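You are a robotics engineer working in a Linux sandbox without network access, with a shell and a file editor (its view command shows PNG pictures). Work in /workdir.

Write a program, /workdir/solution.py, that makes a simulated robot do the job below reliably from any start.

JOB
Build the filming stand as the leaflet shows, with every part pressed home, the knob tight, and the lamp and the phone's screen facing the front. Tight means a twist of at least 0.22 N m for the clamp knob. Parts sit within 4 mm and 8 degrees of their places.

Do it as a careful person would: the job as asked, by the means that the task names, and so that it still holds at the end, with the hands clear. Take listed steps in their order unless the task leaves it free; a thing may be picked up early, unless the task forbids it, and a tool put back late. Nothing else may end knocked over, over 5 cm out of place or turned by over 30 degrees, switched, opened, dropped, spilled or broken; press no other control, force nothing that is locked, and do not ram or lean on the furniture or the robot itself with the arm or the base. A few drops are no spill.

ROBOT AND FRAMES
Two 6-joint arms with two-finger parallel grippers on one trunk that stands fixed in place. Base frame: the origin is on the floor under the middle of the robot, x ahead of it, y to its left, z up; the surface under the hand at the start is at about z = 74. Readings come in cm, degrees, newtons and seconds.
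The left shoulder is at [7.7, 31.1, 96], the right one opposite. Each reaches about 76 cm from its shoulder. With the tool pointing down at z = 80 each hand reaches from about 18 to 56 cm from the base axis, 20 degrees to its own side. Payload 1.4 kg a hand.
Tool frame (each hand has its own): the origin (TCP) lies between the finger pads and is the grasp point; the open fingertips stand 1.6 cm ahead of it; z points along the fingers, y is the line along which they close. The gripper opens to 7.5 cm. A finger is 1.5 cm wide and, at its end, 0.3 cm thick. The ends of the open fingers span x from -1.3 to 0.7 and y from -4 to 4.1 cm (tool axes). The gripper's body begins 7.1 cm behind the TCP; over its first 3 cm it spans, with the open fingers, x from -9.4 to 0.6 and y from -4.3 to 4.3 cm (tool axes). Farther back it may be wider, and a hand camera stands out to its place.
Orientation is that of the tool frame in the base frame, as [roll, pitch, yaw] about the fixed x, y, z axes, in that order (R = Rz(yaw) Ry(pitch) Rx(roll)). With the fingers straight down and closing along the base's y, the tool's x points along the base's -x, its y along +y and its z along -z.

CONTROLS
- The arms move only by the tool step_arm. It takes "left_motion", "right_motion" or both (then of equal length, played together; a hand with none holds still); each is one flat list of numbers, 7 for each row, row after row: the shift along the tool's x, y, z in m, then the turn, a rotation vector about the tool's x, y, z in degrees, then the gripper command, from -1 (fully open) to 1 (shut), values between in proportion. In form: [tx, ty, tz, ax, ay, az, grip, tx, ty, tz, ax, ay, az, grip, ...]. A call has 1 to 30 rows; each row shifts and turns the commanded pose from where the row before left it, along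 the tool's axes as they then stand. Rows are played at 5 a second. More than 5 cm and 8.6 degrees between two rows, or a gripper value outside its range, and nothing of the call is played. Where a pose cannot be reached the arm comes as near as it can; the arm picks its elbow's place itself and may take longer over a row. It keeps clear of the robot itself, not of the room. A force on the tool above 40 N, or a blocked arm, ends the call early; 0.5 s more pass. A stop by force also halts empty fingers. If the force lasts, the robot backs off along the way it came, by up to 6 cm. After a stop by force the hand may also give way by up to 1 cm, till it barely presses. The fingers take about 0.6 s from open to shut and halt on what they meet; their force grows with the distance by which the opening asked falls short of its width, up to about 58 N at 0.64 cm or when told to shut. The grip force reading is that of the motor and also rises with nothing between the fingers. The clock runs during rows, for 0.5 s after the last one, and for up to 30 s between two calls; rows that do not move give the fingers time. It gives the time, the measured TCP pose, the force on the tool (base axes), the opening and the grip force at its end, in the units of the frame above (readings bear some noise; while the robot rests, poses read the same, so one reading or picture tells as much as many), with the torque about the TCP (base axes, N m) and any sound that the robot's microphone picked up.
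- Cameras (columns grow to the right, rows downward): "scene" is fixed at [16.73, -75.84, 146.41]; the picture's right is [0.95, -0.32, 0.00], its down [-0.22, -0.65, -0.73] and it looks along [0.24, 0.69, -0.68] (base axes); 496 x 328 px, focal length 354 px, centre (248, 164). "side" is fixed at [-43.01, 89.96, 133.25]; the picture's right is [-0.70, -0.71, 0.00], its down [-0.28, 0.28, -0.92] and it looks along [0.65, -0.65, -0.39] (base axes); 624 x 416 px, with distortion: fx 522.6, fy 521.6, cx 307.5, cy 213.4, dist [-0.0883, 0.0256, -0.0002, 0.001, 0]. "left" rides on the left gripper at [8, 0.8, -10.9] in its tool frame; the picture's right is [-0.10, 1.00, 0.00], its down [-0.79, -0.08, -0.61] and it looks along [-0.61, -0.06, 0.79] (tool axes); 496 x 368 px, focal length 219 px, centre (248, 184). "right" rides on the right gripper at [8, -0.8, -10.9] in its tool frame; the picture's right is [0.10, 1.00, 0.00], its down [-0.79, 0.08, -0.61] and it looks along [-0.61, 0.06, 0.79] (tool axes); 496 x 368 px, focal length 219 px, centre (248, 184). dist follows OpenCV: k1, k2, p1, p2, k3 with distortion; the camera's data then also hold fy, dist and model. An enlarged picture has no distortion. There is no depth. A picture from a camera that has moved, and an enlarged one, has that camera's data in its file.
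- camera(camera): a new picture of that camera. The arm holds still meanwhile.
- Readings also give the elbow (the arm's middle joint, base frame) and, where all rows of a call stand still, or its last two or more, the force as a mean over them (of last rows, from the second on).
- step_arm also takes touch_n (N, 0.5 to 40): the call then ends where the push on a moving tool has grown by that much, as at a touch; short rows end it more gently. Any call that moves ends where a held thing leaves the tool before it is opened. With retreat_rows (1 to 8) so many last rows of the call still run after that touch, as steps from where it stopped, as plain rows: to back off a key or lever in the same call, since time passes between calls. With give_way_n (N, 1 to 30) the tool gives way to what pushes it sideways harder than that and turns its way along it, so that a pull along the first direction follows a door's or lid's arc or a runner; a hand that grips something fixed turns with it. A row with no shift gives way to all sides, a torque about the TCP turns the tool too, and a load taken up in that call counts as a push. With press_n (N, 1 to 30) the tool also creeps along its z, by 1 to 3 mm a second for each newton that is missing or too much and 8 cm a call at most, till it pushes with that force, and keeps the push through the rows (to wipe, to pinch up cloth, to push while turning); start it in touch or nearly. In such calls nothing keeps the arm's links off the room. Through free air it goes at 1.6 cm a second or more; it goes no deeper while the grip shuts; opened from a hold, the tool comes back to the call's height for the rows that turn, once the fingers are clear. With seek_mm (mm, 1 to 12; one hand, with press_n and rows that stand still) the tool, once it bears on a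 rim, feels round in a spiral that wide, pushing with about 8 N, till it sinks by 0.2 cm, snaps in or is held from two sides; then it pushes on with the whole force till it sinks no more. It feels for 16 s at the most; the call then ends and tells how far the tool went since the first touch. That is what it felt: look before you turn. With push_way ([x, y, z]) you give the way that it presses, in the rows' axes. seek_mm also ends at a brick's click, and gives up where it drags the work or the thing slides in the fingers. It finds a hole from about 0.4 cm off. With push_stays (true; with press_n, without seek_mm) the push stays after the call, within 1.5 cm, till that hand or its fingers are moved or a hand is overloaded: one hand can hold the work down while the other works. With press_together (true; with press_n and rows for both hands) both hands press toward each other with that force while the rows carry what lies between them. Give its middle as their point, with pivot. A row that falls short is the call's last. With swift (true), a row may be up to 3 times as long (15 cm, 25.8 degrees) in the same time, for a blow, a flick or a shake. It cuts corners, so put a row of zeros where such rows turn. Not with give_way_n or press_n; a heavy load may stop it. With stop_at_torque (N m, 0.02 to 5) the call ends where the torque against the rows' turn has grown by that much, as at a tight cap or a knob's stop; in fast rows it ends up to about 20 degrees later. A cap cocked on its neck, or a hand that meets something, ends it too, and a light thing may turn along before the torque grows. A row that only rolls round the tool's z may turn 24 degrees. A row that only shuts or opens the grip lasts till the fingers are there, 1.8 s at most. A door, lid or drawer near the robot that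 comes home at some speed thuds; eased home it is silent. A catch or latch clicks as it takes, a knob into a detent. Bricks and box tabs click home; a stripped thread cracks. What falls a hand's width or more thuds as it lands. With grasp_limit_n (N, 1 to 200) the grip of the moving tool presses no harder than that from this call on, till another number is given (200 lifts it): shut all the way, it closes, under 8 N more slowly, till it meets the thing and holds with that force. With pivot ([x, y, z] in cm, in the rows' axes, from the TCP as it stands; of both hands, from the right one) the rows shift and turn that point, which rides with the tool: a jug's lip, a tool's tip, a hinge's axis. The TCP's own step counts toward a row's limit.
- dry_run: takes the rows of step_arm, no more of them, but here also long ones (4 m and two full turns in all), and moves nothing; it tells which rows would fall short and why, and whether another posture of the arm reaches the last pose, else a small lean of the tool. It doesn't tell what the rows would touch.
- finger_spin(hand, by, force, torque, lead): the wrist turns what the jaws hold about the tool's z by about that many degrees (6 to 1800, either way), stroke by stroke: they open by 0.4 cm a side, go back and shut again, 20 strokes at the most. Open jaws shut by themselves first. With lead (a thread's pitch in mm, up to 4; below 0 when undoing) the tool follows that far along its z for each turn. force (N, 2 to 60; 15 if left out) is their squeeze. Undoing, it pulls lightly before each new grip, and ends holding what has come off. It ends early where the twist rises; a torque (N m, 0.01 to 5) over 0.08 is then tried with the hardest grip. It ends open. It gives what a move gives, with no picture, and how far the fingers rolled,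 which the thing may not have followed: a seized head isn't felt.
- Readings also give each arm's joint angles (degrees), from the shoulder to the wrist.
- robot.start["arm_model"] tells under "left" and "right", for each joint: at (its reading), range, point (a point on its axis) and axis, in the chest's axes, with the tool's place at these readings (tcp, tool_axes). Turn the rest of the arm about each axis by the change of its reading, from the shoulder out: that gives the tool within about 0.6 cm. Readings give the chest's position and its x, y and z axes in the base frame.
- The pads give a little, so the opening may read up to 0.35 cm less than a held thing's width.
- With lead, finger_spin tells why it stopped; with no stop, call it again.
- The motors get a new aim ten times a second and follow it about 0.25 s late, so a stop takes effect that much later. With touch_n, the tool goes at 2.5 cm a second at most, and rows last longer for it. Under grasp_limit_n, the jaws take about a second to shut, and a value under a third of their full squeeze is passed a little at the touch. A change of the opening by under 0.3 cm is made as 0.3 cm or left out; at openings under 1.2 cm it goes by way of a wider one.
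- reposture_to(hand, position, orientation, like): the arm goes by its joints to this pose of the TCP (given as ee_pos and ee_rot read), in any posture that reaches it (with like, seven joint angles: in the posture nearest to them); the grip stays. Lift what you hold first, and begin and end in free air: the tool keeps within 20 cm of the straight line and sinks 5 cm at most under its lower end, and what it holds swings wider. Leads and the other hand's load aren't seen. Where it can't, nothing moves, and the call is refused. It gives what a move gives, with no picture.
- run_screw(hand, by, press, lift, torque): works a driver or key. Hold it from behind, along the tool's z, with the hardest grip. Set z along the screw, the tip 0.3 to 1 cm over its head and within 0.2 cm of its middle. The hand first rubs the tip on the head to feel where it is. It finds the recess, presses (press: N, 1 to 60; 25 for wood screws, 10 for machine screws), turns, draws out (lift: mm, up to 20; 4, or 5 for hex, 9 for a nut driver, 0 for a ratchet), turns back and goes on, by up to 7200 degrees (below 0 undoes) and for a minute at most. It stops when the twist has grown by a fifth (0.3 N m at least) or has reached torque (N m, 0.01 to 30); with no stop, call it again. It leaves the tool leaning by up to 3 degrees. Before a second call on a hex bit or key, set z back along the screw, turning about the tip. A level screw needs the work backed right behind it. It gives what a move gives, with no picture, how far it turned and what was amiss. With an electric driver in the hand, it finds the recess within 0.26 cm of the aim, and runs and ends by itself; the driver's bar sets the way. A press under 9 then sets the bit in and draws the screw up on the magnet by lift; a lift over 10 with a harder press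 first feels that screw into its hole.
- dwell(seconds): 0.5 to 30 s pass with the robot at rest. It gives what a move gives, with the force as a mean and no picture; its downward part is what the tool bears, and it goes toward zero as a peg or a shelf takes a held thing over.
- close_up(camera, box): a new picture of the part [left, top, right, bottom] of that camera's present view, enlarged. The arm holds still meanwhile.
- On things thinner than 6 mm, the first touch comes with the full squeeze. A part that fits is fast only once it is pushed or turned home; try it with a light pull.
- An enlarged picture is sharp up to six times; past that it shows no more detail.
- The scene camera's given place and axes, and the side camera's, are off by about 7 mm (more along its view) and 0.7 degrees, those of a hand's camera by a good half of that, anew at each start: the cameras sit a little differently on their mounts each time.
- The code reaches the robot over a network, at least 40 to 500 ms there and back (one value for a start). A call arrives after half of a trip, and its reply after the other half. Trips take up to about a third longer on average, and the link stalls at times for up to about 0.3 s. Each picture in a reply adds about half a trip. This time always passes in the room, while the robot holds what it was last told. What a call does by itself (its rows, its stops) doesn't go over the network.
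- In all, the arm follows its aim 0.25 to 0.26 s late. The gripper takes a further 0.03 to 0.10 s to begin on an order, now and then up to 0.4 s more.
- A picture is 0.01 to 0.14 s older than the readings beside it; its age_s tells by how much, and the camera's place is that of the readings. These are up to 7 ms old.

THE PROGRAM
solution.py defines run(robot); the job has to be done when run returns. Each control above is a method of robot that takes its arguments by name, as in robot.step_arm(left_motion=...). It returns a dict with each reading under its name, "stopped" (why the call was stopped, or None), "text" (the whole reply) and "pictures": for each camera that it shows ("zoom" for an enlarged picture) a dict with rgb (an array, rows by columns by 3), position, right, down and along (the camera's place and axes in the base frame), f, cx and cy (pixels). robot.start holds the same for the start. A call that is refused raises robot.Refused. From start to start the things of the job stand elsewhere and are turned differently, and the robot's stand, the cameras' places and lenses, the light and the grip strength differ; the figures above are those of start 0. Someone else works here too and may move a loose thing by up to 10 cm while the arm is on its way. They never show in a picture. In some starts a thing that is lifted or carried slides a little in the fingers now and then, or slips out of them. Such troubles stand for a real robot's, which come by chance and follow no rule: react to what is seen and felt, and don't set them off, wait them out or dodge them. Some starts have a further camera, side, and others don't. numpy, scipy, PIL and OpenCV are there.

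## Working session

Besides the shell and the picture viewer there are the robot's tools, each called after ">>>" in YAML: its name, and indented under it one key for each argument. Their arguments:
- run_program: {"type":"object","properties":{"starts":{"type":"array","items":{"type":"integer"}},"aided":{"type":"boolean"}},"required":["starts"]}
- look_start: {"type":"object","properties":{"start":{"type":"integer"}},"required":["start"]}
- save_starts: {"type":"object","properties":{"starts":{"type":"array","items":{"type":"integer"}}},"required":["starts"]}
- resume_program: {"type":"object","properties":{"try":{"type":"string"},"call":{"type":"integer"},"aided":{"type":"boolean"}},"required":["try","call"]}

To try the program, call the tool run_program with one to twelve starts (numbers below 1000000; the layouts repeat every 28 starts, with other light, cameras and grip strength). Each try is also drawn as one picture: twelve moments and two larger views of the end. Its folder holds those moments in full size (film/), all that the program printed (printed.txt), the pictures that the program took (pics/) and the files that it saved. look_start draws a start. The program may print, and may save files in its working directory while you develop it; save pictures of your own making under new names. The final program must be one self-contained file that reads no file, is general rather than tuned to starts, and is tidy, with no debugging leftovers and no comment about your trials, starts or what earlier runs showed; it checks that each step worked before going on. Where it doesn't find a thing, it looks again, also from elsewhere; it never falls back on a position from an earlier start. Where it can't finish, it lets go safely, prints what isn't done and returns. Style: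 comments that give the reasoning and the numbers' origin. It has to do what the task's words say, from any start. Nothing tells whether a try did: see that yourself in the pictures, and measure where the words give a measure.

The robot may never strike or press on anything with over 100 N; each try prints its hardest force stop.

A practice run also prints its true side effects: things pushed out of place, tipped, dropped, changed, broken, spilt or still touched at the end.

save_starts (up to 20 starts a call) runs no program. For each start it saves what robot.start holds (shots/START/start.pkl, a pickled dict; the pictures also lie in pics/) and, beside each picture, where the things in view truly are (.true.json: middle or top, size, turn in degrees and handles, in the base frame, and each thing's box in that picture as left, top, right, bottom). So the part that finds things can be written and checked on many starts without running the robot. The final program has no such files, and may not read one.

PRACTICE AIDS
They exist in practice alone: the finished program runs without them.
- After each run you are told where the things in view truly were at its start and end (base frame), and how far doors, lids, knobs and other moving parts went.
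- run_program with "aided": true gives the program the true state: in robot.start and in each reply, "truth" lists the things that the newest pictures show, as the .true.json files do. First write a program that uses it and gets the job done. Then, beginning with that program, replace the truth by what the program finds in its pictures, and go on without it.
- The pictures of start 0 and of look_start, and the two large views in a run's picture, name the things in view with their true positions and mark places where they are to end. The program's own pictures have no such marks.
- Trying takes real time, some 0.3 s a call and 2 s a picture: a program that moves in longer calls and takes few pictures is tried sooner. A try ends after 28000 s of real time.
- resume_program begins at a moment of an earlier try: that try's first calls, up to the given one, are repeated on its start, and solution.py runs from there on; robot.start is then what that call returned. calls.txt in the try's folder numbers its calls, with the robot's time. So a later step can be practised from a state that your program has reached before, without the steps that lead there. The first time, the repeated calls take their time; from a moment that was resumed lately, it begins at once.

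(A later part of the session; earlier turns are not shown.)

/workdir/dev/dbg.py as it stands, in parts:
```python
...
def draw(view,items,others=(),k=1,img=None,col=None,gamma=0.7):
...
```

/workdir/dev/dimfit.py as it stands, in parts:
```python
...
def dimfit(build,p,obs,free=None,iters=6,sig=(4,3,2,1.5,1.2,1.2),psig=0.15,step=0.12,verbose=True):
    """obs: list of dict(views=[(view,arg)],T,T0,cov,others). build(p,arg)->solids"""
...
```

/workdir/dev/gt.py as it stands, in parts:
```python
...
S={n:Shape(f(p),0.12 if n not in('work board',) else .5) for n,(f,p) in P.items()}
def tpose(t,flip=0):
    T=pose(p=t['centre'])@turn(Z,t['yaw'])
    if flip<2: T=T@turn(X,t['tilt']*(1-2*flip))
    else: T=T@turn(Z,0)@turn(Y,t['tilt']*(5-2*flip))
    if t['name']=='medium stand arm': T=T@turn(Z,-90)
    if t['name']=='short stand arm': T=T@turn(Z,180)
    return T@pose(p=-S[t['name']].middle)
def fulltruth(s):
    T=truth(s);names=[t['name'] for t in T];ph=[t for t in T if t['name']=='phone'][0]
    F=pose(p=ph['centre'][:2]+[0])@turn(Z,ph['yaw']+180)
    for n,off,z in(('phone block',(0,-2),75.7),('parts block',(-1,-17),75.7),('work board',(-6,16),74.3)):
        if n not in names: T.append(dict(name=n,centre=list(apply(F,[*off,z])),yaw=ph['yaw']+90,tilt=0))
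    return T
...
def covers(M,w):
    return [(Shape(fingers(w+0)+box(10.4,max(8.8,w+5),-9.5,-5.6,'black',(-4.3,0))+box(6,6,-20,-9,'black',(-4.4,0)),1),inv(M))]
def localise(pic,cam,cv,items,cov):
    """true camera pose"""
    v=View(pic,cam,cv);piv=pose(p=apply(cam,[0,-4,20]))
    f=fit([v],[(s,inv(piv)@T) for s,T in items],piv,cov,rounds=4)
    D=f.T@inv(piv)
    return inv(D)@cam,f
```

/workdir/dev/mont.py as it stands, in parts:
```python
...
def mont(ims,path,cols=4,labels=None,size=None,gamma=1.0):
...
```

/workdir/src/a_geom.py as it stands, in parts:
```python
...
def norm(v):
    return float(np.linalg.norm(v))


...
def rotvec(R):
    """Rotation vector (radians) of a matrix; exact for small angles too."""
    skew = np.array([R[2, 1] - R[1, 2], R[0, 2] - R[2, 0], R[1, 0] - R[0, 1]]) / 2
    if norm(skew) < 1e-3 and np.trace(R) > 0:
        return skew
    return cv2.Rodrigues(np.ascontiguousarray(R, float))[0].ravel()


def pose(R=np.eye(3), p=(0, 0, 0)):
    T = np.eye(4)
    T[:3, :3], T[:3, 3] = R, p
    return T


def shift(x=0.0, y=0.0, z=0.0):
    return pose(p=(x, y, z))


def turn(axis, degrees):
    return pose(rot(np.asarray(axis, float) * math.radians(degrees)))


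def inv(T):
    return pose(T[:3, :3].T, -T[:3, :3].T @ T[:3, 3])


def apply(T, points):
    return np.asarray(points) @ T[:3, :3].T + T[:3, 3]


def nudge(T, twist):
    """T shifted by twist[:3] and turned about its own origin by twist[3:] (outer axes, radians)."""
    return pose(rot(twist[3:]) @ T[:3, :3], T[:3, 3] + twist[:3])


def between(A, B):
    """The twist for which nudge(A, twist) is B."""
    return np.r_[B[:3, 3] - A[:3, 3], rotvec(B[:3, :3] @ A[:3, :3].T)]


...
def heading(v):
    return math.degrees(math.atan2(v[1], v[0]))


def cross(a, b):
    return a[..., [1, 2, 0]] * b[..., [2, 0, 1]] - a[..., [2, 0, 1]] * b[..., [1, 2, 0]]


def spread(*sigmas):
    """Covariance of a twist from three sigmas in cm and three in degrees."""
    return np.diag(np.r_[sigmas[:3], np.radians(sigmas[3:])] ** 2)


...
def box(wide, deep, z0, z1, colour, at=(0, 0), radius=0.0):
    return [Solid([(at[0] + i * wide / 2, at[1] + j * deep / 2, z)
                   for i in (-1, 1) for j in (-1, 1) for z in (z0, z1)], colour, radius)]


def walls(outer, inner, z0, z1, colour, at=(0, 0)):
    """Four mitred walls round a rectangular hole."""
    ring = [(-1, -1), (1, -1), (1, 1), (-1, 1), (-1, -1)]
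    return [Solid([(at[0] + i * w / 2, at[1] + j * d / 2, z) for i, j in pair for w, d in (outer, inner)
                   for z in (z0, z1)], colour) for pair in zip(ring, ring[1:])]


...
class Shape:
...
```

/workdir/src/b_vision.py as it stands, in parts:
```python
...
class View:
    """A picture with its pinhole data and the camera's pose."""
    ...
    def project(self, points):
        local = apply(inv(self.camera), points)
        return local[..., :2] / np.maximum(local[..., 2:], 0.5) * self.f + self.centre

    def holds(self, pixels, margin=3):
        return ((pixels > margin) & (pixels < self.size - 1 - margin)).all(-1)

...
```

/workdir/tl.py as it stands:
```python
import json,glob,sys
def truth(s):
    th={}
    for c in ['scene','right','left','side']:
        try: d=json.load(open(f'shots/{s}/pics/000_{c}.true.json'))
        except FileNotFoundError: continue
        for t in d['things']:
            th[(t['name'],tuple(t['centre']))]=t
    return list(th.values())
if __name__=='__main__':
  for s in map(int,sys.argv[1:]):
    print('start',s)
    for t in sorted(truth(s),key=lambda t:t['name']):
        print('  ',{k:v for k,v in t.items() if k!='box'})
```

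```bash
cd /workdir; ./py - <<'E'
import pickle,numpy as np
for s in (0,5):
    st=pickle.load(open(f'shots/{s}/start.pkl','rb'))
    if s==0:
      print(st.keys())
      for h in ('left','right'): print(h,st['arm_model'][h])
for s in range(0,28,3):
    st=pickle.load(open(f'shots/{s}/start.pkl','rb'))
    print(s,st['chest position'],st['chest axes'],st['left_ee_pos'],st['right_ee_pos'],st['right_ee_rot'],list(st['pictures']),st['arm_model']['right']['point'][0])
E
```

```text
dict_keys(['stopped', 'text', 't', 'left_ee_pos', 'left_ee_rot', 'left_ft_force', 'left_ft_torque', 'left_width', 'left_gripper_force', 'left_joint angles', 'left_elbow', 'right_ee_pos', 'right_ee_rot', 'right_ft_force', 'right_ft_torque', 'right_width', 'right_gripper_force', 'right_joint angles', 'right_elbow', 'chest position', 'chest axes', 'pictures', 'arm_model'])
left {'at': [-33.12, 5.77, 0.0, 102.89, 72.05, 90.61, -32.54], 'range': [[-148.0, 173.0], [-88.0, 118.0], [0.0, 0.0], [2.0, 175.0], [-88.0, 88.0], [2.0, 178.0], [-118.0, 118.0]], 'point': [[6.0, 30.0, -4.09], [7.68, 31.09, 0.0], [7.68, 31.09, 0.0], [9.9, 32.54, 26.27], [30.95, 46.27, 24.11], [34.18, 48.38, 16.66], [30.81, 46.23, 13.18]], 'axis': [[0.0, 0.0, -1.0], [-0.5463, 0.8376, 0.0], [0.0, 0.0, 0.0], [-0.5463, 0.8376, 0.0], [-0.5463, 0.8376, 0.0], [0.8375, 0.5463, -0.0126], [0.0164, -0.002, 0.9999]], 'slides': [False, False, False, False, False, False, False], 'tcp': [26.2, 46.21, 0.15], 'tool_axes': [[-0.9998, -0.0099, 0.0164], [-0.0099, 1.0, 0.0022], [-0.0164, 0.002, -0.9999]]}
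right {'at': [26.67, 8.9, 0.0, 83.61, 87.05, 90.49, 26.21], 'range': [[-148.0, 173.0], [-88.0, 118.0], [0.0, 0.0], [2.0, 175.0], [-88.0, 88.0], [2.0, 178.0], [-118.0, 118.0]], 'point': [[6.0, -30.0, -4.09], [7.79, -29.1, 0.0], [7.79, -29.1, 0.0], [11.43, -27.27, 26.08], [33.54, -16.17, 31.01], [37.12, -14.37, 23.64], [33.63, -16.16, 20.08]], 'axis': [[0.0, 0.0, 1.0], [-0.4488, 0.8936, 0.0], [0.0, 0.0, 0.0], [-0.4488, 0.8936, 0.0], [-0.4488, 0.8936, 0.0], [-0.8936, -0.4488, -0.0078], [0.0108, -0.0042, -0.9999]], 'slides': [False, False, False, False, False, False, False], 'tcp': [29.37, -16.25, 6.93], 'tool_axes': [[-0.9999, -0.008, -0.0108], [-0.008, 1.0, -0.0043], [0.0108, -0.0042, -0.9999]]}
0 [0.0, 0.02, 96.01] [[1.0, 0.0, 0.0], [0.0, 1.0, 0.0], [0.0, 0.0, 1.0]] [26.21, 46.21, 96.15] [29.37, -16.23, 102.94] [-179.8, 0.6, -179.5] ['scene', 'right', 'left', 'side'] [6.0, -30.0, -4.09]
3 [0.01, -0.01, 96.0] [[1.0, 0.0, 0.0], [0.0, 1.0, 0.0], [0.0, 0.0, 1.0]] [32.43, 22.87, 96.52] [29.02, -41.97, 100.01] [-179.7, -0.7, 179.4] ['scene', 'right', 'left', 'side'] [6.0, -30.0, -4.09]
6 [-0.0, 0.01, 95.99] [[1.0, 0.0, 0.0], [0.0, 1.0, 0.0], [0.0, 0.0, 1.0]] [30.85, 12.23, 96.64] [31.14, -11.51, 96.63] [179.3, -0.2, -179.6] ['scene', 'right', 'left', 'side'] [6.0, -30.0, -4.09]
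9 [-0.0, -0.01, 95.98] [[1.0, 0.0, 0.0], [0.0, 1.0, 0.0], [0.0, 0.0, 1.0]] [26.91, 44.97, 96.39] [28.85, -16.71, 99.06] [179.4, -0.2, -179.7] ['scene', 'right', 'left', 'side'] [6.0, -30.0, -4.09]
12 [0.0, -0.01, 96.03] [[1.0, 0.0, 0.0], [0.0, 1.0, 0.0], [0.0, 0.0, 1.0]] [30.32, 14.15, 96.54] [30.11, -14.18, 96.65] [179.4, 0.2, -179.4] ['scene', 'right', 'left', 'side'] [6.0, -30.0, -4.09]
15 [-0.03, -0.01, 96.0] [[1.0, 0.0, 0.0], [0.0, 1.0, 0.0], [0.0, 0.0, 1.0]] [33.98, 20.29, 96.59] [28.87, -41.61, 96.39] [180.0, -1.0, 179.5] ['scene', 'right', 'left', 'side'] [6.0, -30.0, -4.09]
18 [-0.01, 0.01, 96.01] [[1.0, 0.0, 0.0], [0.0, 1.0, 0.0], [0.0, 0.0, 1.0]] [27.87, 43.89, 96.12] [33.18, -21.39, 98.49] [179.6, 0.1, -179.8] ['scene', 'right', 'left', 'side'] [6.0, -30.0, -4.09]
21 [0.01, -0.0, 96.0] [[1.0, 0.0, 0.0], [0.0, 1.0, 0.0], [0.0, 0.0, 1.0]] [31.15, 12.53, 96.52] [29.98, -14.54, 99.51] [179.4, -0.1, -179.5] ['scene', 'right', 'left', 'side'] [6.0, -30.0, -4.09]
24 [0.01, 0.02, 96.01] [[1.0, 0.0, 0.0], [0.0, 1.0, 0.0], [0.0, 0.0, 1.0]] [25.45, 9.74, 101.91] [30.15, -14.36, 96.46] [179.3, 0.0, -179.8] ['scene', 'right', 'left', 'side'] [6.0, -30.0, -4.09]
27 [0.01, -0.01, 95.99] [[1.0, 0.0, 0.0], [0.0, 1.0, 0.0], [0.0, 0.0, 1.0]] [26.39, 6.35, 96.71] [24.6, -47.94, 96.31] [-179.7, -0.8, 179.4] ['scene', 'right', 'left', 'side'] [6.0, -30.0, -4.09]
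```

```bash
cd /workdir; cat > dev/t3.py <<'E'
from gt import *
from scipy.optimize import least_squares
D=pickle.load(open('dev/loc8.pkl','rb'))
def myq(r,h):
    q=np.array(r[h+'_joint angles'])[[0,1,3,4,5,6]].copy();q[4]-=90
    return q*([1,1,1,1,1,1] if h=='right' else [-1,1,1,1,-1,-1])
def fk(q,h,p=(6,30,96,2,26.4,-6,24.5,7.4,4.4,16.6)):
    return shift(p[0],p[1]*(1 if h=='left' else -1),p[2])@turn(Z,q[0])@shift(p[3])@turn(Y,q[1])@shift(0,0,p[4])@turn(Y,q[2])@shift(p[5],0,p[6])@turn(Y,q[3])@shift(0,0,p[7])@turn(X,q[4])@turn(Z,q[5])@shift(p[8],0,p[9])
if __name__=='__main__':
  def res(p): return np.concatenate([between(fk(myq(e['read'],e['h']),e['h'],p),e['R'])*[1,1,1,20,20,20] for e in D])
  r=least_squares(res,(6,30,96,2,26.4,-6,24.5,7.4,4.4,16.6));np.set_printoptions(precision=3)
  print(r.x,r.fun.reshape(-1,6).std(0),r.fun.reshape(-1,6).mean(0));print(D[0]['read'])
  for s in (12,19):
    for h in('left','right'):
      E=[e for e in D if e['s']==s and e['h']==h]
      for i,e in enumerate(E):
        if e['name']=='back1' and min(e['f'],E[i+1]['f'])>.5:
            a,b=e,E[i+1]
            dr=between(a['R']@a['M'],b['R']@b['M']);dt=between(a['cam'],b['cam'])
            k=np.array([1,1,1,57.3,57.3,57.3]);np.set_printoptions(precision=2)
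            print(s,h,myq(b['read'],h)-myq(a['read'],h),'read',dr*k,'true-read',(dt-dr)*k)
E
./py dev/t3.py
```

```text
[ 5.995 30.    95.979  1.981 26.408 -6.018 24.513  7.39   4.4   16.637] [0.021 0.024 0.026 0.016 0.019 0.017] [ 0.    -0.001  0.    -0.001  0.    -0.   ]
{'stopped': None, 't': 9.3, 'left_ee_pos': [35.99, 14.15, 95.34], 'left_ee_rot': [179.8, -26.1, 67.3], 'left_ft_force': [-5.9, 6.7, -2.5], 'left_mean force': [-5.11, 5.89, -2.19], 'left_ft_torque': [-0.17, -0.03, 0.06], 'left_width': 7.5, 'left_gripper_force': 0.0, 'left_joint angles': [45.7, 25.1, 0.0, 88.5, 77.1, 113.9, -64.7], 'left_elbow': [15.2, 20.6, 119.9], 'right_ee_pos': [28.53, -42.05, 97.65], 'right_ee_rot': [-179.5, 0.0, 179.6], 'right_ft_force': [5.2, -1.6, 0.8], 'right_mean force': [5.62, -2.01, 1.74], 'right_ft_torque': [-0.06, -0.03, -0.03], 'right_width': 7.5, 'right_gripper_force': 0.0, 'right_joint angles': [-23.9, 4.8, 0.0, 100.4, 74.6, 90.4, -23.6], 'right_elbow': [9.9, -31.71, 122.32], "left joints allow a turn about the tool's z of": [50.0, -190.0], 'chest position': [0.0, -0.01, 96.03], 'chest axes': [[1.0, 0.0, 0.0], [0.0, 1.0, 0.0], [0.0, 0.0, 1.0]], 'truth': [{'name': 'stand base', 'centre': [52.1, 2.2, 76.3], 'size': [20.0, 14.0, 3.4], 'yaw': -87.0, 'tilt': 0, 'foot_top_z': [74.6, 78.0]}, {'name': 'spacer sleeve', 'centre': [32.8, 18.2, 75.5], 'size': [3.2, 3.2, 1.8], 'yaw': -154.0, 'tilt': 0, 'foot_top_z': [74.6, 76.4]}, {'name': 'short stand arm', 'centre': [55.4, 25.4, 75.6], 'size': [10.4, 3.4, 2.0], 'yaw': 114.0, 'tilt': 0, 'foot_top_z': [74.6, 76.6]}, {'name': 'spacer sleeve', 'centre': [42.2, 43.1, 75.5], 'size': [3.2, 3.2, 1.8], 'yaw': 119.0, 'tilt': 0, 'foot_top_z': [74.6, 76.4]}, {'name': 'long stand arm', 'centre': [46.9, 31.4, 75.6], 'size': [14.4, 3.4, 2.0], 'yaw':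 -87.0, 'tilt': 0, 'foot_top_z': [74.6, 76.6]}, {'name': 'spacer sleeve', 'centre': [25.8, 24.6, 75.5], 'size': [3.2, 3.2, 1.8], 'yaw': -62.0, 'tilt': 0, 'foot_top_z': [74.6, 76.4]}, {'name': 'medium stand arm', 'centre': [27.2, -2.9, 75.6], 'size': [3.4, 10.9, 2.0], 'yaw': 23.0, 'tilt': 0, 'foot_top_z': [74.6, 76.6]}, {'name': 'phone', 'centre': [48.4, -12.1, 78.6], 'size': [14.8, 0.9, 7.1], 'yaw': -177.0, 'tilt': 0, 'foot_top_z': [75.1, 82.2]}, {'name': 'shutter remote', 'centre': [32.4, -35.9, 75.4], 'size': [3.0, 4.8, 1.6], 'yaw': 6.0, 'tilt': 0, 'foot_top_z': [74.6, 76.2]}, {'name': 'square column', 'centre': [31.4, -23.1, 75.9], 'size': [3.2, 3.2, 15.6], 'yaw': 8.0, 'tilt': 93, 'foot_top_z': [73.9, 77.9]}, {'name': 'clamp knob', 'centre': [31.4, -13.9, 75.6], 'size': [3.6, 3.6, 2.0], 'yaw': 3.0, 'tilt': 0, 'foot_top_z': [74.6, 76.6]}, {'name': 'microphone', 'centre': [34.9, -42.1, 75.1], 'size': [2.2, 2.2, 6.1], 'yaw': 101.0, 'tilt': 95, 'foot_top_z': [73.7, 76.4]}, {'name': 'foam windscreen', 'centre': [27.5, -31.5, 76.1], 'size': [3.1, 3.1, 4.0], 'yaw': 10.0, 'tilt': 89, 'foot_top_z': [74.5, 77.7]}, {'name': 'video lamp', 'centre': [48.3, -32.1, 78.7], 'size': [6.4, 2.2, 6.6], 'yaw': -87.0, 'tilt': 0, 'foot_top_z': [75.4, 82.0]}, {'name': 'phone cradle', 'centre': [48.5, -15.9, 77.1], 'size': [15.6, 1.8, 3.4], 'yaw': 3.0, 'tilt': 0, 'foot_top_z': [75.4, 78.8]}, {'name': 'work board', 'centre': [41.6, 3.6, 74.3], 'size': [84.0, 35.0, 0.6], 'yaw': -87.0, 'tilt': 0, 'foot_top_z': [74.0, 74.6]}]}
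12 left [ 0.3  2.7  1.8 -1.8  1.2  1.2] read [-0.61  0.49 -2.7   1.55  2.87 -1.35] true-read [ 0.06  0.17 -0.18  0.2   0.03  0.18]
12 left [ 0.5  2.7  1.4 -1.3  1.1  1.4] read [ 0.74 -0.12 -2.47  1.    2.85 -0.92] true-read [ 0.17  0.09 -0.15 -0.13  0.13  0.19]
12 left [ 0.3  1.7  2.  -1.5  1.3  1.1] read [-0.35  0.45 -1.5   1.02  2.51 -0.97] true-read [ 0.13  0.09 -0.05  0.07  0.11  0.16]
12 left [-0.2  2.2  1.9 -1.8  0.7  1.1] read [-0.17  0.13 -2.02  0.49  1.84 -1.44] true-read [-0.    0.04 -0.05  0.08  0.19  0.01]
12 left [ 0.4  1.1  2.3 -2.6  1.2  0.8] read [-0.14  0.17 -1.18 -0.34  0.84 -0.78] true-read [ 0.07  0.13 -0.05 -0.06  0.04  0.15]
12 right [-0.3  2.6  1.  -1.3 -1.  -1. ] read [ 0.11 -0.21 -1.62  0.69  2.51  0.88] true-read [ 0.12 -0.15 -0.07  0.22  0.09 -0.2 ]
12 right [-0.8  0.6  1.7 -1.5 -0.9 -1.1] read [-0.07 -0.34 -0.85 -0.68  0.5   0.72] true-read [-0.1  -0.03 -0.01  0.01 -0.05 -0.21]
12 right [-0.6  3.   0.8 -0.7 -1.1 -1.1] read [ 0.27 -0.39 -1.88 -1.56  3.05  0.78] true-read [ 0.21 -0.13 -0.1   0.09  0.27 -0.23]
12 right [-0.7  1.7  1.7 -1.4 -1.7 -1.3] read [-0.02 -0.45 -1.33  1.12  1.49  0.93] true-read [ 0.07 -0.11 -0.08  0.14 -0.08 -0.34]
19 left [ 0.4  2.5  2.1 -2.3  1.   1.6] read [-0.55  0.7  -2.75  1.67  2.49 -1.39] true-read [ 0.15 -0.06 -0.06  0.29  0.28  0.31]
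19 left [ 0.6  3.   0.8 -1.   1.   1.4] read [ 0.79 -0.2  -2.37  1.01  2.85 -0.81] true-read [ 0.06  0.15  0.05 -0.01 -0.22  0.21]
19 left [ 0.7  1.7  2.2 -1.8  1.4  1.6] read [-0.15  0.69 -1.63  1.11  2.56 -1.04] true-read [ 0.13  0.06 -0.04  0.13  0.07  0.23]
19 left [ 0.2  1.9  3.  -2.6  1.4  1.2] read [-0.26  0.39 -2.33  0.05  2.12 -1.39] true-read [ 0.36 -1.86 -1.06  0.62 -0.58  0.17]
19 left [ 0.8  1.4  1.4 -1.6  1.2  1.3] read [-0.01  0.34 -0.95 -0.05  1.11 -0.99] true-read [ 0.04  0.09 -0.06  0.08 -0.01  0.22]
19 right [-0.4  0.9  1.3 -0.7 -1.1 -0.9] read [-0.3   0.07 -0.93  1.19  1.35  0.72] true-read [ 1.58 -0.23  0.13  0.49 -0.02 -0.35]
19 right [-0.7  1.5  1.5 -1.6 -1.5 -1.3] read [-0.45 -0.19 -1.12  0.67  1.11  1.21] true-read [ 0.29  0.82 -0.94 -2.6   0.78 -0.14]
19 right [-0.1  1.7  2.2 -1.6 -1.3 -0.6] read [ 0.04 -0.06 -1.45  2.54  0.54  0.38] true-read [ 0.03 -0.18 -0.08  0.15  0.06 -0.26]
19 right [-0.9  2.1  0.8 -1.2 -1.9 -1.3] read [-0.07 -0.39 -0.96  1.26  1.16  1.08] true-read [-1.08  0.   -0.39 -0.5  -0.64  0.09]
19 right [-0.2  2.7  1.6 -1.6 -1.1 -0.9] read [ 0.06 -0.13 -2.05  2.45  1.45  0.38] true-read [-0.02 -0.21 -0.09  0.19 -0.06 -0.29]
```

```bash
cd /workdir; cat > dev/t4.py <<'E'
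from t3 import *
PP=(6,30,96,2,26.4,-6,24.5,7.4,4.4,16.6)
def frames(q,h):
    T=shift(6,30*(1 if h=='left' else -1),96);F=[]
    for ax,a,nxt in zip((Z,Y,Y,Y,X,Z),q,(shift(2),shift(0,0,26.4),shift(-6,0,24.5),shift(0,0,7.4),np.eye(4),shift(4.4,0,16.6))):
        T=T@turn(ax,a);F.append((T,T[:3,:3]@ax));T=T@nxt
    return F,T
def tw(p,a,at): return np.r_[np.cross(a,at-p),a]
def regress(e,terms):
    h=e['h'];q=myq(e['read'],h);F,T=frames(q,h);at=e['piv'];cols=[];sig=[];names=[]
    qc=e['qc'];sgn=np.tanh((qc-q)/0.15)
    coms=[(apply(F[1][0],[0,0,13]),1.3),(apply(F[2][0],[-5,0,12]),1.0),(apply(F[3][0],[0,0,6]),.5),(apply(T,[-3,0,-12]),.9)]
    tau=[sum(m*np.cross(c-F[j][0][:3,3],[0,0,-.0981])@F[j][1] for k,(c,m) in enumerate(coms) if k+1>=min(j,4)) for j in range(6)]
    for j,(Tj,a) in enumerate(F):
        t=tw(Tj[:3,3],a,at)/57.3
        cols.append(t);sig.append(2);names.append(f'o{j+1}')
        if 'g' in terms and j: cols.append(t*tau[j]);sig.append(.3 if j<3 else 1);names.append(f'g{j+1}')
        if 'b' in terms: cols.append(t*sgn[j]);sig.append(.2);names.append(f'b{j+1}')
        if 's' in terms:
            for fn in(np.sin,np.cos): cols.append(t*fn(np.radians(q[j])));sig.append(1);names.append(f'{fn.__name__[0]}{j+1}')
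        if 's2' in terms:
            for fn in(np.sin,np.cos): cols.append(t*fn(2*np.radians(q[j])));sig.append(.5);names.append(f'{fn.__name__[0]}2_{j+1}')
        if 'l' in terms:
            for k in range(3): cols.append(np.r_[Tj[:3,k],0,0,0]);sig.append(.2);names.append(f'l{j+1}{"xyz"[k]}')
        if 'a' in terms:
            for k in range(3):
                if abs(Tj[:3,k]@a)<.5: cols.append(tw(Tj[:3,3],Tj[:3,k],at)/57.3);sig.append(.4);names.append(f'a{j+1}{"xyz"[k]}')
    for k in range(3):
        cols+=[np.r_[T[:3,k],0,0,0],tw(apply(T,[8,0,-11]),T[:3,k],at)/57.3,np.r_[np.eye(3)[k],0,0,0],tw(F[0][0][:3,3],np.eye(3)[k],at)/57.3]
        sig+=[.15,.3,.3,.4];names+=[n+'xyz'[k] for n in('tp','tr','bp','br')]
    return np.array(cols).T,np.array(sig),names
def ik(T,h):
    W=apply(T,[-4.4,0,-16.6])-[6,30*(1 if h=='left' else -1),96];t1=math.atan2(W[1],W[0]);R=turn(Z,-math.degrees(t1))[:3,:3]@T[:3,:3]
    t5=-math.asin(R[1,2]);t6=math.atan2(R[1,0],R[1,1]);ph=math.atan2(R[0,2],R[2,2])%(2*math.pi)
    r=math.hypot(*W[:2])-2-7.4*math.sin(ph);z=W[2]-7.4*math.cos(ph);L=math.hypot(6,24.5)
    e=math.acos(np.clip((r*r+z*z-26.4**2-L*L)/(2*26.4*L),-1,1));t2=math.atan2(r,z)-math.atan2(L*math.sin(e),26.4+L*math.cos(e));t3=e+math.atan2(6,24.5)
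    return np.degrees([t1,t2,t3,ph-t2-t3,t5,t6])
if __name__=='__main__':
 for s in (12,19):
  for h in('left','right'):
    E=[e for e in D if e['s']==s and e['h']==h and e['f']>.55 and e['n']>150]
    for e in E:
        e['piv']=apply(e['cam'],[0,-4,20]);e['qc']=ik(e['C'],h)
        Dm=e['cam']@inv(e['R']@e['M']);e['y']=np.r_[apply(Dm,e['piv'])-e['piv'],rotvec(Dm[:3,:3])]
    print(s,h,len(E),'sd of localisation',np.median([np.sqrt(np.diag(e['cov'])) for e in E],0)*[1,1,1,57,57,57])
    for terms in([],['b'],['g','b'],['g','b','s'],['g','b','l'],['g','b','a'],['g','b','l','a'],['g','b','l','a','s'],['g','b','l','a','s','s2']):
        A=[regress(e,terms) for e in E];sig=A[0][1];names=A[0][2]
        Wt=[np.linalg.inv(np.linalg.cholesky(4*e['cov']+spread(.05,.05,.05,.1,.1,.1))) for e in E]
        w=np.ones(len(E))
        for it in range(5):
            H=np.diag(sig**-2.)+sum(k*(W@a[0]).T@(W@a[0]) for k,W,a in zip(w,Wt,A));x=np.linalg.solve(H,sum(k*(W@a[0]).T@(W@e['y']) for k,W,a,e in zip(w,Wt,A,E)))
            r=np.array([e['y']-a[0]@x for e,a in zip(E,A)]);m=np.array([norm(W@v) for W,v in zip(Wt,r)]);w=1/(1+(m/(2*np.median(m)))**4)
        print('  ',''.join(terms).ljust(9),1.48*np.median(np.abs(r),0)*[1,1,1,57,57,57],round(np.median(m),2))
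        if terms==['g','b','l','a']: print('     ',' '.join(f'{n}={v:.2f}' for n,v,sd in zip(names,x,np.sqrt(np.diag(np.linalg.inv(H)))) if abs(v)>1.5*sd or n[0] in 'gb' and n[1] in '123456'))
E
./py dev/t4.py
```

```text
12 left 40 sd of localisation [0.04 0.03 0.04 0.1  0.18 0.07]
             [0.09 0.09 0.06 0.18 0.25 0.2 ] 2.37
   b         [0.07 0.07 0.06 0.15 0.2  0.2 ] 1.97
   gb        [0.07 0.07 0.04 0.08 0.18 0.18] 1.6
   gbs       [0.05 0.06 0.04 0.06 0.16 0.17] 1.42
   gbl       [0.06 0.06 0.04 0.06 0.15 0.17] 1.58
   gba       [0.07 0.05 0.04 0.08 0.18 0.15] 1.56
   gbla      [0.07 0.06 0.03 0.07 0.16 0.16] 1.61
      b1=-0.14 a1x=-0.25 g2=0.03 b2=-0.05 g3=-0.04 b3=-0.03 a3x=-0.17 a3z=0.14 o4=-1.18 g4=0.48 b4=-0.04 g5=1.04 b5=-0.04 g6=0.50 b6=-0.05 bpx=-0.35 bry=-0.53
   gblas     [0.06 0.05 0.04 0.07 0.14 0.17] 1.34
   gblass2   [0.06 0.05 0.03 0.07 0.15 0.17] 1.39
12 right 74 sd of localisation [0.03 0.03 0.04 0.12 0.17 0.08]
             [0.07 0.15 0.11 0.22 0.28 0.19] 3.09
   b         [0.07 0.09 0.06 0.2  0.23 0.17] 2.03
   gb        [0.06 0.05 0.06 0.12 0.15 0.13] 1.43
   gbs       [0.06 0.05 0.05 0.12 0.15 0.12] 1.36
   gbl       [0.06 0.05 0.05 0.14 0.18 0.13] 1.44
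   gba       [0.06 0.04 0.06 0.12 0.16 0.09] 1.27
   gbla      [0.06 0.04 0.05 0.12 0.16 0.1 ] 1.24
      b1=-0.18 g2=0.05 b2=-0.10 g3=-0.06 b3=-0.01 a3x=-0.20 o4=4.08 g4=0.58 b4=-0.05 o5=-0.94 g5=0.68 b5=-0.04 a5y=-0.27 o6=-2.27 g6=0.85 b6=-0.03 bpx=1.92 brx=0.29 bpy=-0.22 bry=-1.31 bpz=-0.42
   gblas     [0.06 0.04 0.05 0.12 0.15 0.09] 1.25
   gblass2   [0.05 0.04 0.05 0.12 0.15 0.09] 1.19
19 left 36 sd of localisation [0.04 0.04 0.05 0.12 0.19 0.08]
             [0.09 0.14 0.07 0.21 0.22 0.28] 2.34
   b         [0.08 0.05 0.07 0.17 0.24 0.13] 1.72
   gb        [0.08 0.05 0.05 0.12 0.2  0.14] 1.47
   gbs       [0.06 0.05 0.04 0.11 0.22 0.11] 1.26
   gbl       [0.06 0.05 0.05 0.11 0.16 0.11] 1.38
   gba       [0.07 0.05 0.04 0.11 0.21 0.11] 1.34
   gbla      [0.06 0.06 0.05 0.12 0.16 0.1 ] 1.35
      b1=-0.16 g2=0.04 b2=-0.03 g3=-0.02 b3=-0.03 o4=-1.70 g4=0.26 b4=-0.04 g5=0.23 b5=-0.04 g6=0.47 b6=-0.07 bpx=-0.67 bpy=-0.11 bry=-0.91
   gblas     [0.05 0.05 0.04 0.11 0.2  0.11] 1.2
   gblass2   [0.06 0.05 0.05 0.1  0.19 0.08] 1.16
19 right 55 sd of localisation [0.04 0.03 0.05 0.16 0.18 0.09]
             [0.1  0.13 0.08 0.3  0.25 0.28] 3.01
   b         [0.1  0.09 0.07 0.28 0.3  0.22] 2.56
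   gb        [0.08 0.1  0.07 0.18 0.25 0.24] 2.05
   gbs       [0.07 0.09 0.08 0.15 0.22 0.22] 1.95
   gbl       [0.07 0.09 0.06 0.16 0.23 0.24] 2.05
   gba       [0.08 0.1  0.07 0.17 0.23 0.18] 2.0
   gbla      [0.08 0.1  0.07 0.17 0.24 0.18] 1.9
      b1=-0.15 g2=0.05 b2=-0.08 l2z=-0.13 g3=0.09 b3=0.00 o4=3.12 g4=0.58 b4=-0.06 g5=0.67 b5=-0.06 a5y=0.26 o6=-1.53 g6=0.47 b6=-0.01 bpx=1.45 brx=-0.14 bpy=0.39 bry=-0.77
   gblas     [0.08 0.08 0.07 0.15 0.21 0.18] 1.76
   gblass2   [0.08 0.08 0.07 0.17 0.21 0.19] 1.8
```

```bash
cd /workdir; cat > dev/t5.py <<'E'
from t4 import *
# model-based camera poses for all pictures
for s in (12,19):
  for h in('left','right'):
    Al=[e for e in D if e['s']==s and e['h']==h]
    for e in Al:
        e['piv']=apply(e['cam'],[0,-4,20]);e['qc']=ik(e['C'],h)
        Dm=e['cam']@inv(e['R']@e['M']);e['y']=np.r_[apply(Dm,e['piv'])-e['piv'],rotvec(Dm[:3,:3])]
    E=[e for e in Al if e['f']>.55 and e['n']>150];terms=['g','b']
    A=[regress(e,terms) for e in E];sig=A[0][1].copy();names=A[0][2]
    for i,n in enumerate(names):
        if n[:2] in('bp','br'): sig[i]=1.5
    Wt=[np.linalg.inv(np.linalg.cholesky(4*e['cov']+spread(.05,.05,.05,.1,.1,.1))) for e in E];w=np.ones(len(E))
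    for it in range(5):
        H=np.diag(sig**-2.)+sum(k*(W@a[0]).T@(W@a[0]) for k,W,a in zip(w,Wt,A));x=np.linalg.solve(H,sum(k*(W@a[0]).T@(W@e['y']) for k,W,a,e in zip(w,Wt,A,E)))
        r=np.array([e['y']-a[0]@x for e,a in zip(E,A)]);m=np.array([norm(W@v) for W,v in zip(Wt,r)]);w=1/(1+(m/(2*np.median(m)))**4)
    print(s,h,' '.join(f'{n}={v:.2f}' for n,v in zip(names,x)))
    T=fulltruth(s);items=[(S[t['name']],tpose(t)) for t in T if t['tilt']<2 and t['name'] not in('video lamp',)]
    for e in Al:
        y=regress(e,terms)[0]@x;P=pose(p=e['piv']);cam=nudge(P,y)@inv(P)@e['R']@e['M']
        e['cam0']=cam
        if e['zoom'] is not None: e['cam'],f=localise(e['wide'],cam,covers(e['M'],7.5),items,spread(.05,.05,.05,.12,.12,.12));e['f']=f.support
pickle.dump(D,open('dev/loc8b.pkl','wb'))
Z=[e for e in D if e['s']==19 and e['zoom'] is not None]
mont([e['zoom']['rgb'] for e in Z[8:32]],f'v/a.png',6,[f"{i+8} {e['name']}" for i,e in enumerate(Z[8:32])],gamma=.6,size=(300,223))
for s in(12,19): print([(t['name'],t['yaw'],t['tilt']) for t in truth(s) if t['tilt']>2])
E
./py dev/t5.py
```

```text
12 left o1=0.04 b1=-0.14 o2=-0.01 g2=0.04 b2=-0.05 o3=0.18 g3=-0.01 b3=-0.02 o4=-1.22 g4=0.50 b4=-0.04 o5=0.01 g5=1.20 b5=-0.03 o6=0.19 g6=0.42 b6=-0.04 tpx=-0.03 trx=-0.01 bpx=-0.44 brx=-0.01 tpy=0.02 try=0.21 bpy=-0.04 bry=-0.64 tpz=0.10 trz=-0.01 bpz=-0.06 brz=0.02
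12 right o1=0.03 b1=-0.18 o2=0.01 g2=0.07 b2=-0.09 o3=0.52 g3=-0.02 b3=-0.01 o4=4.12 g4=0.61 b4=-0.05 o5=-1.04 g5=0.69 b5=-0.06 o6=-2.40 g6=0.10 b6=-0.05 tpx=-0.07 trx=0.04 bpx=1.90 brx=0.33 tpy=0.00 try=0.47 bpy=-0.23 bry=-1.34 tpz=-0.10 trz=-0.06 bpz=-0.65 brz=0.02
19 left o1=-0.06 b1=-0.17 o2=0.30 g2=0.05 b2=-0.03 o3=-0.07 g3=0.01 b3=-0.02 o4=-1.79 g4=0.36 b4=-0.03 o5=-0.39 g5=0.70 b5=-0.06 o6=0.19 g6=0.58 b6=-0.06 tpx=-0.07 trx=0.20 bpx=-0.81 brx=-0.10 tpy=0.05 try=0.12 bpy=-0.01 bry=-1.25 tpz=-0.01 trz=-0.04 bpz=-0.32 brz=-0.04
19 right o1=-0.32 b1=-0.14 o2=-0.29 g2=0.08 b2=-0.08 o3=-0.15 g3=0.08 b3=0.00 o4=3.63 g4=0.57 b4=-0.05 o5=-0.21 g5=0.83 b5=-0.05 o6=-1.57 g6=0.43 b6=0.01 tpx=-0.03 trx=0.14 bpx=1.45 brx=-0.14 tpy=0.01 try=0.11 bpy=0.39 bry=-0.79 tpz=-0.04 trz=-0.05 bpz=-0.52 brz=-0.18
[('square column', 8.0, 93), ('microphone', 101.0, 95), ('foam windscreen', 10.0, 89)]
[('square column', 174.0, 93), ('microphone', 47.0, 95), ('foam windscreen', 69.0, 89), ('video lamp', -157.0, 91), ('phone cradle', -87.0, 90)]
```

View /workdir/v/a.png

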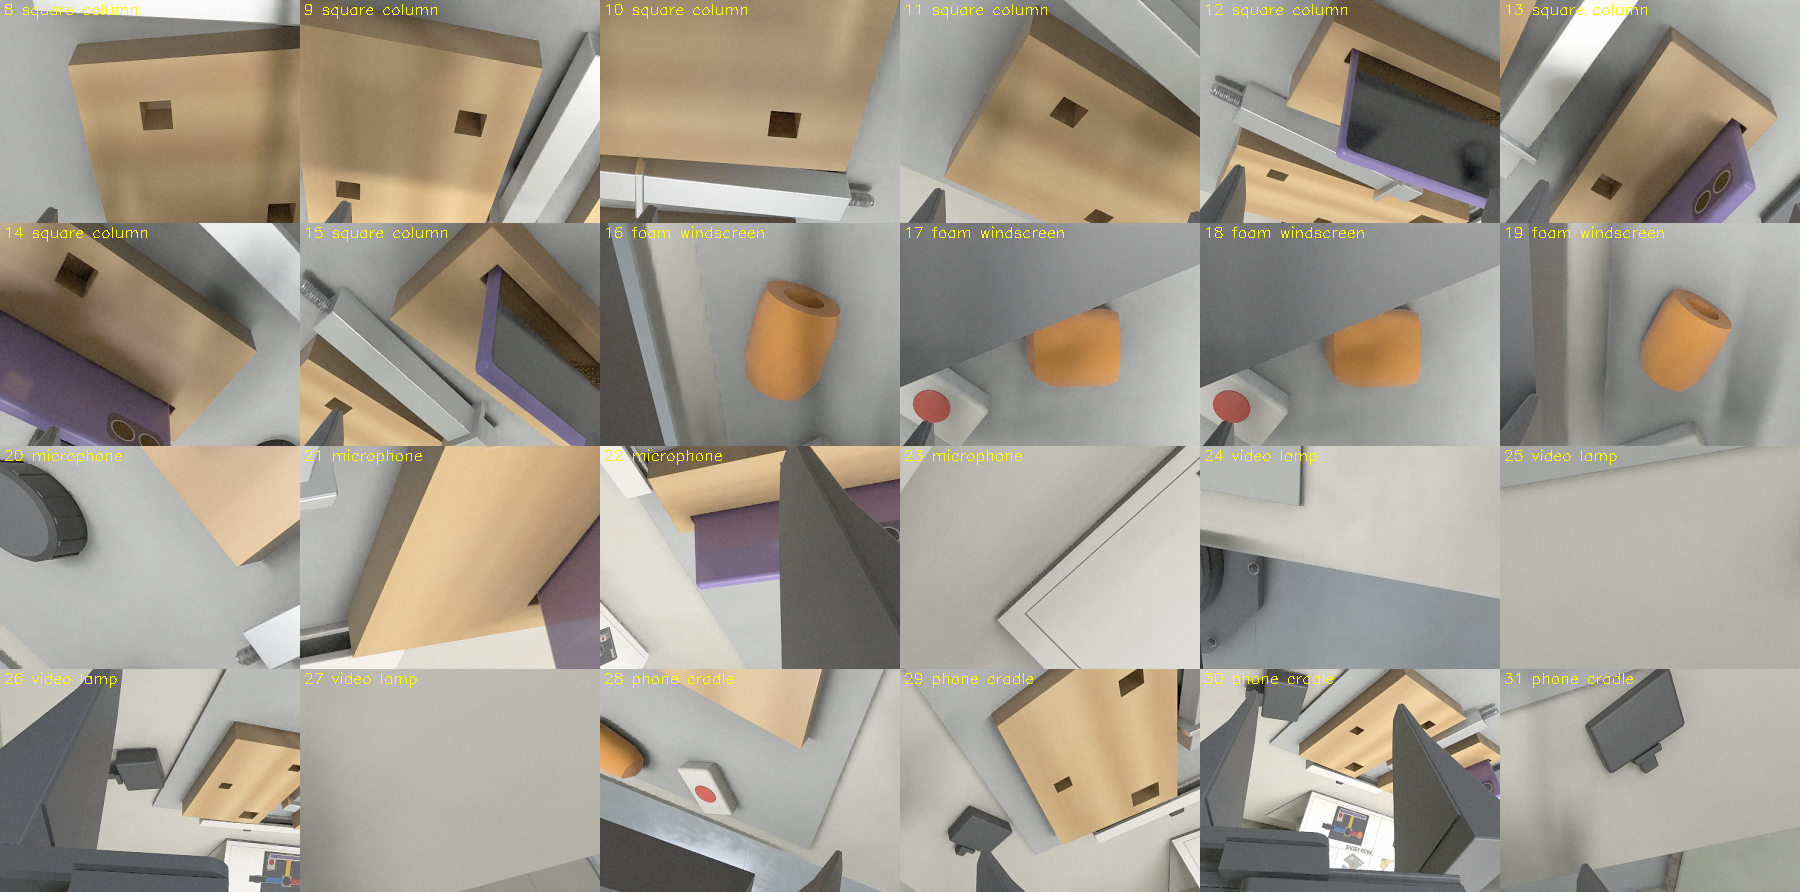

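```bash
cd /workdir; cat > dev/fd2.py <<'E'
from gt import *
import parts0
D=pickle.load(open('dev/loc8b.pkl','rb'));D=[e for e in D if e['zoom'] is not None and e['f']>.5]+[e for e in pickle.load(open('dev/loc.pkl','rb')) if e['f']>.5]
P=dict(P)
P['parts block']=(lambda p: box(11,19,0,2.2,'wood')+sum([walls((p[k+'s']+.4,)*2,(p[k+'s'],)*2,2.2,2.21,'wood',(p[k+'x'],p[k+'y'])) for k in 'abc'],[]),{})
def cands(t,name):
    c=pose(p=t['centre']);m=pose(p=-S[name].middle)
    if t['tilt']<20: return [tpose(t)]
    return [c@turn(Z,t['yaw']+k*90)@turn(Y,t['tilt'])@turn(Z,r)@m for k in range(4) for r in ((90,270) if name in('video lamp','phone cradle') else (0,))]
def run(name,f=None,p=None,starts=(2,4,15,12,19),free=None,show=4,maxd=34):
    if f is None: f,p=P[name]
    S[name]=Shape(f(p));obs=[]
    for s in starts:
        T=fulltruth(s)
        for t in [t for t in T if t['name']==name]:
            vs=[View(e['zoom'],e['cam'],covers(e['M'],7.5)) for e in D if e['s']==s]
            vs=[v for v in vs if v.holds(v.project(np.array(t['centre'])),40) and 0<apply(inv(v.camera),t['centre'])[2]<maxd]
            if not vs: continue
            others=[(S[u['name']],tpose(u)) for u in T if u is not t and u['tilt']<3 and u['name']!='work board']
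            c=[fit(vs,[(S[name],np.eye(4))],T0,spread(.15,.15,.1,1,1,2),others) for T0 in cands(t,name)]
            b=max(c,key=lambda f:f.support)
            if t['tilt']>20: print('  ',s,t['yaw'],t['tilt'],'axis',heading(b.T[:3,2]),'x',b.T[:3,0],round(b.support,2),len(vs))
            for v in vs:
                g=fit([v],[(S[name],np.eye(4))],b.T,spread(.1,.1,.1,.4,.4,.4),others)
                if g.support>.25: obs.append(dict(views=[(v,0)],T=g.T,T0=b.T,cov=spread(.05,.05,.05,.3,.3,.3),others=others))
    print(name,len(obs))
    for k in range(2): p=dimfit(lambda q,a:f(q),p,obs,free,sig=(6,5,3,2,1.5,1.5) if k==0 else (2,1.5),iters=6 if k==0 else 3,verbose=k==1)
    sh=Shape(f(p));obs.sort(key=lambda o:-o['views'][0][0].f/norm(o['T'][:3,3]-o['views'][0][0].camera[:3,3]))
    return [draw(o['views'][0][0],[(sh,o['T'])],o['others']) for o in obs[:show]]
if __name__=='__main__':
    ims=[]
    for n in sys.argv[1:]: ims+=run(n)
    mont(ims,'v/a.png',4)
E
time ./py dev/fd2.py 'square column' microphone 'video lamp' 'foam windscreen'
```

```text
   2 -3.0 93 axis -3.169709230340023 x [-0.06  0.   -1.  ] 0.59 4
   12 8.0 93 axis 8.488500910234198 x [-0.05 -0.02 -1.  ] 0.55 6
   19 174.0 93 axis 173.80114302597636 x [ 0.05 -0.01 -1.  ] 0.62 9
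square column 20
  support 0.77 rms 0.60 f=1.931(6) c0=2.199(7) c1=2.541(7) s=1.940(2) s1=13.764(11) s2=1.603(136) s3=13.798(17) r=0.398(4)
   2 -76.0 95 axis -76.19313354146414 x [-0.01  0.09 -1.  ] 0.55 2
   4 160.0 95 axis 158.06314300009365 x [ 0.1  -0.04 -0.99] 0.69 2
   15 -6.0 95 axis -6.140442467246917 x [-0.11  0.02 -0.99] 0.62 3
   12 101.0 95 axis 101.04482133006826 x [ 0.01 -0.1  -1.  ] 0.65 5
microphone 11
  support 0.76 rms 0.60 f=1.183(4) c0=1.400(4) c1=2.586(4) r=0.801(2) h=5.945(8) r2=0.651(7)
   2 178.0 99 axis -92.34394591725635 x [-1.    0.04 -0.02] 0.53 2
   19 -157.0 91 axis 112.71769886672234 x [-0.92 -0.39 -0.03] 0.74 3
video lamp 18
  support 0.78 rms 0.60 f=1.154(10) c0=1.419(9) c1=1.989(7) cw=2.153(15) t=1.932(4) rr=0.308(9) lw=5.804(8) l0=2.270(7) l1=6.284(7)
   2 -106.0 91 axis 166.50194251767635 x [ 0.04 -0.   -1.  ] 0.3 3
   4 -141.0 90 axis 131.51559673303908 x [ 0.01 -0.   -1.  ] 0.42 3
   15 169.0 88 axis -11.133249385163756 x [-0.    0.01 -1.  ] 0.37 3
   12 10.0 89 axis -168.42374625937524 x [-0.02  0.   -1.  ] 0.33 8
   19 69.0 89 axis -112.4497659227148 x [ 0.01  0.02 -1.  ] 0.42 7
foam windscreen 24
  support 0.71 rms 0.48 r0=1.481(3) r1=1.644(1) z1=0.603(14) z2=2.790(8) r3=1.309(3) z3=3.589(2) r4=0.588(6)
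real	0m19.702s
user	0m19.417s
sys	0m0.228s
```

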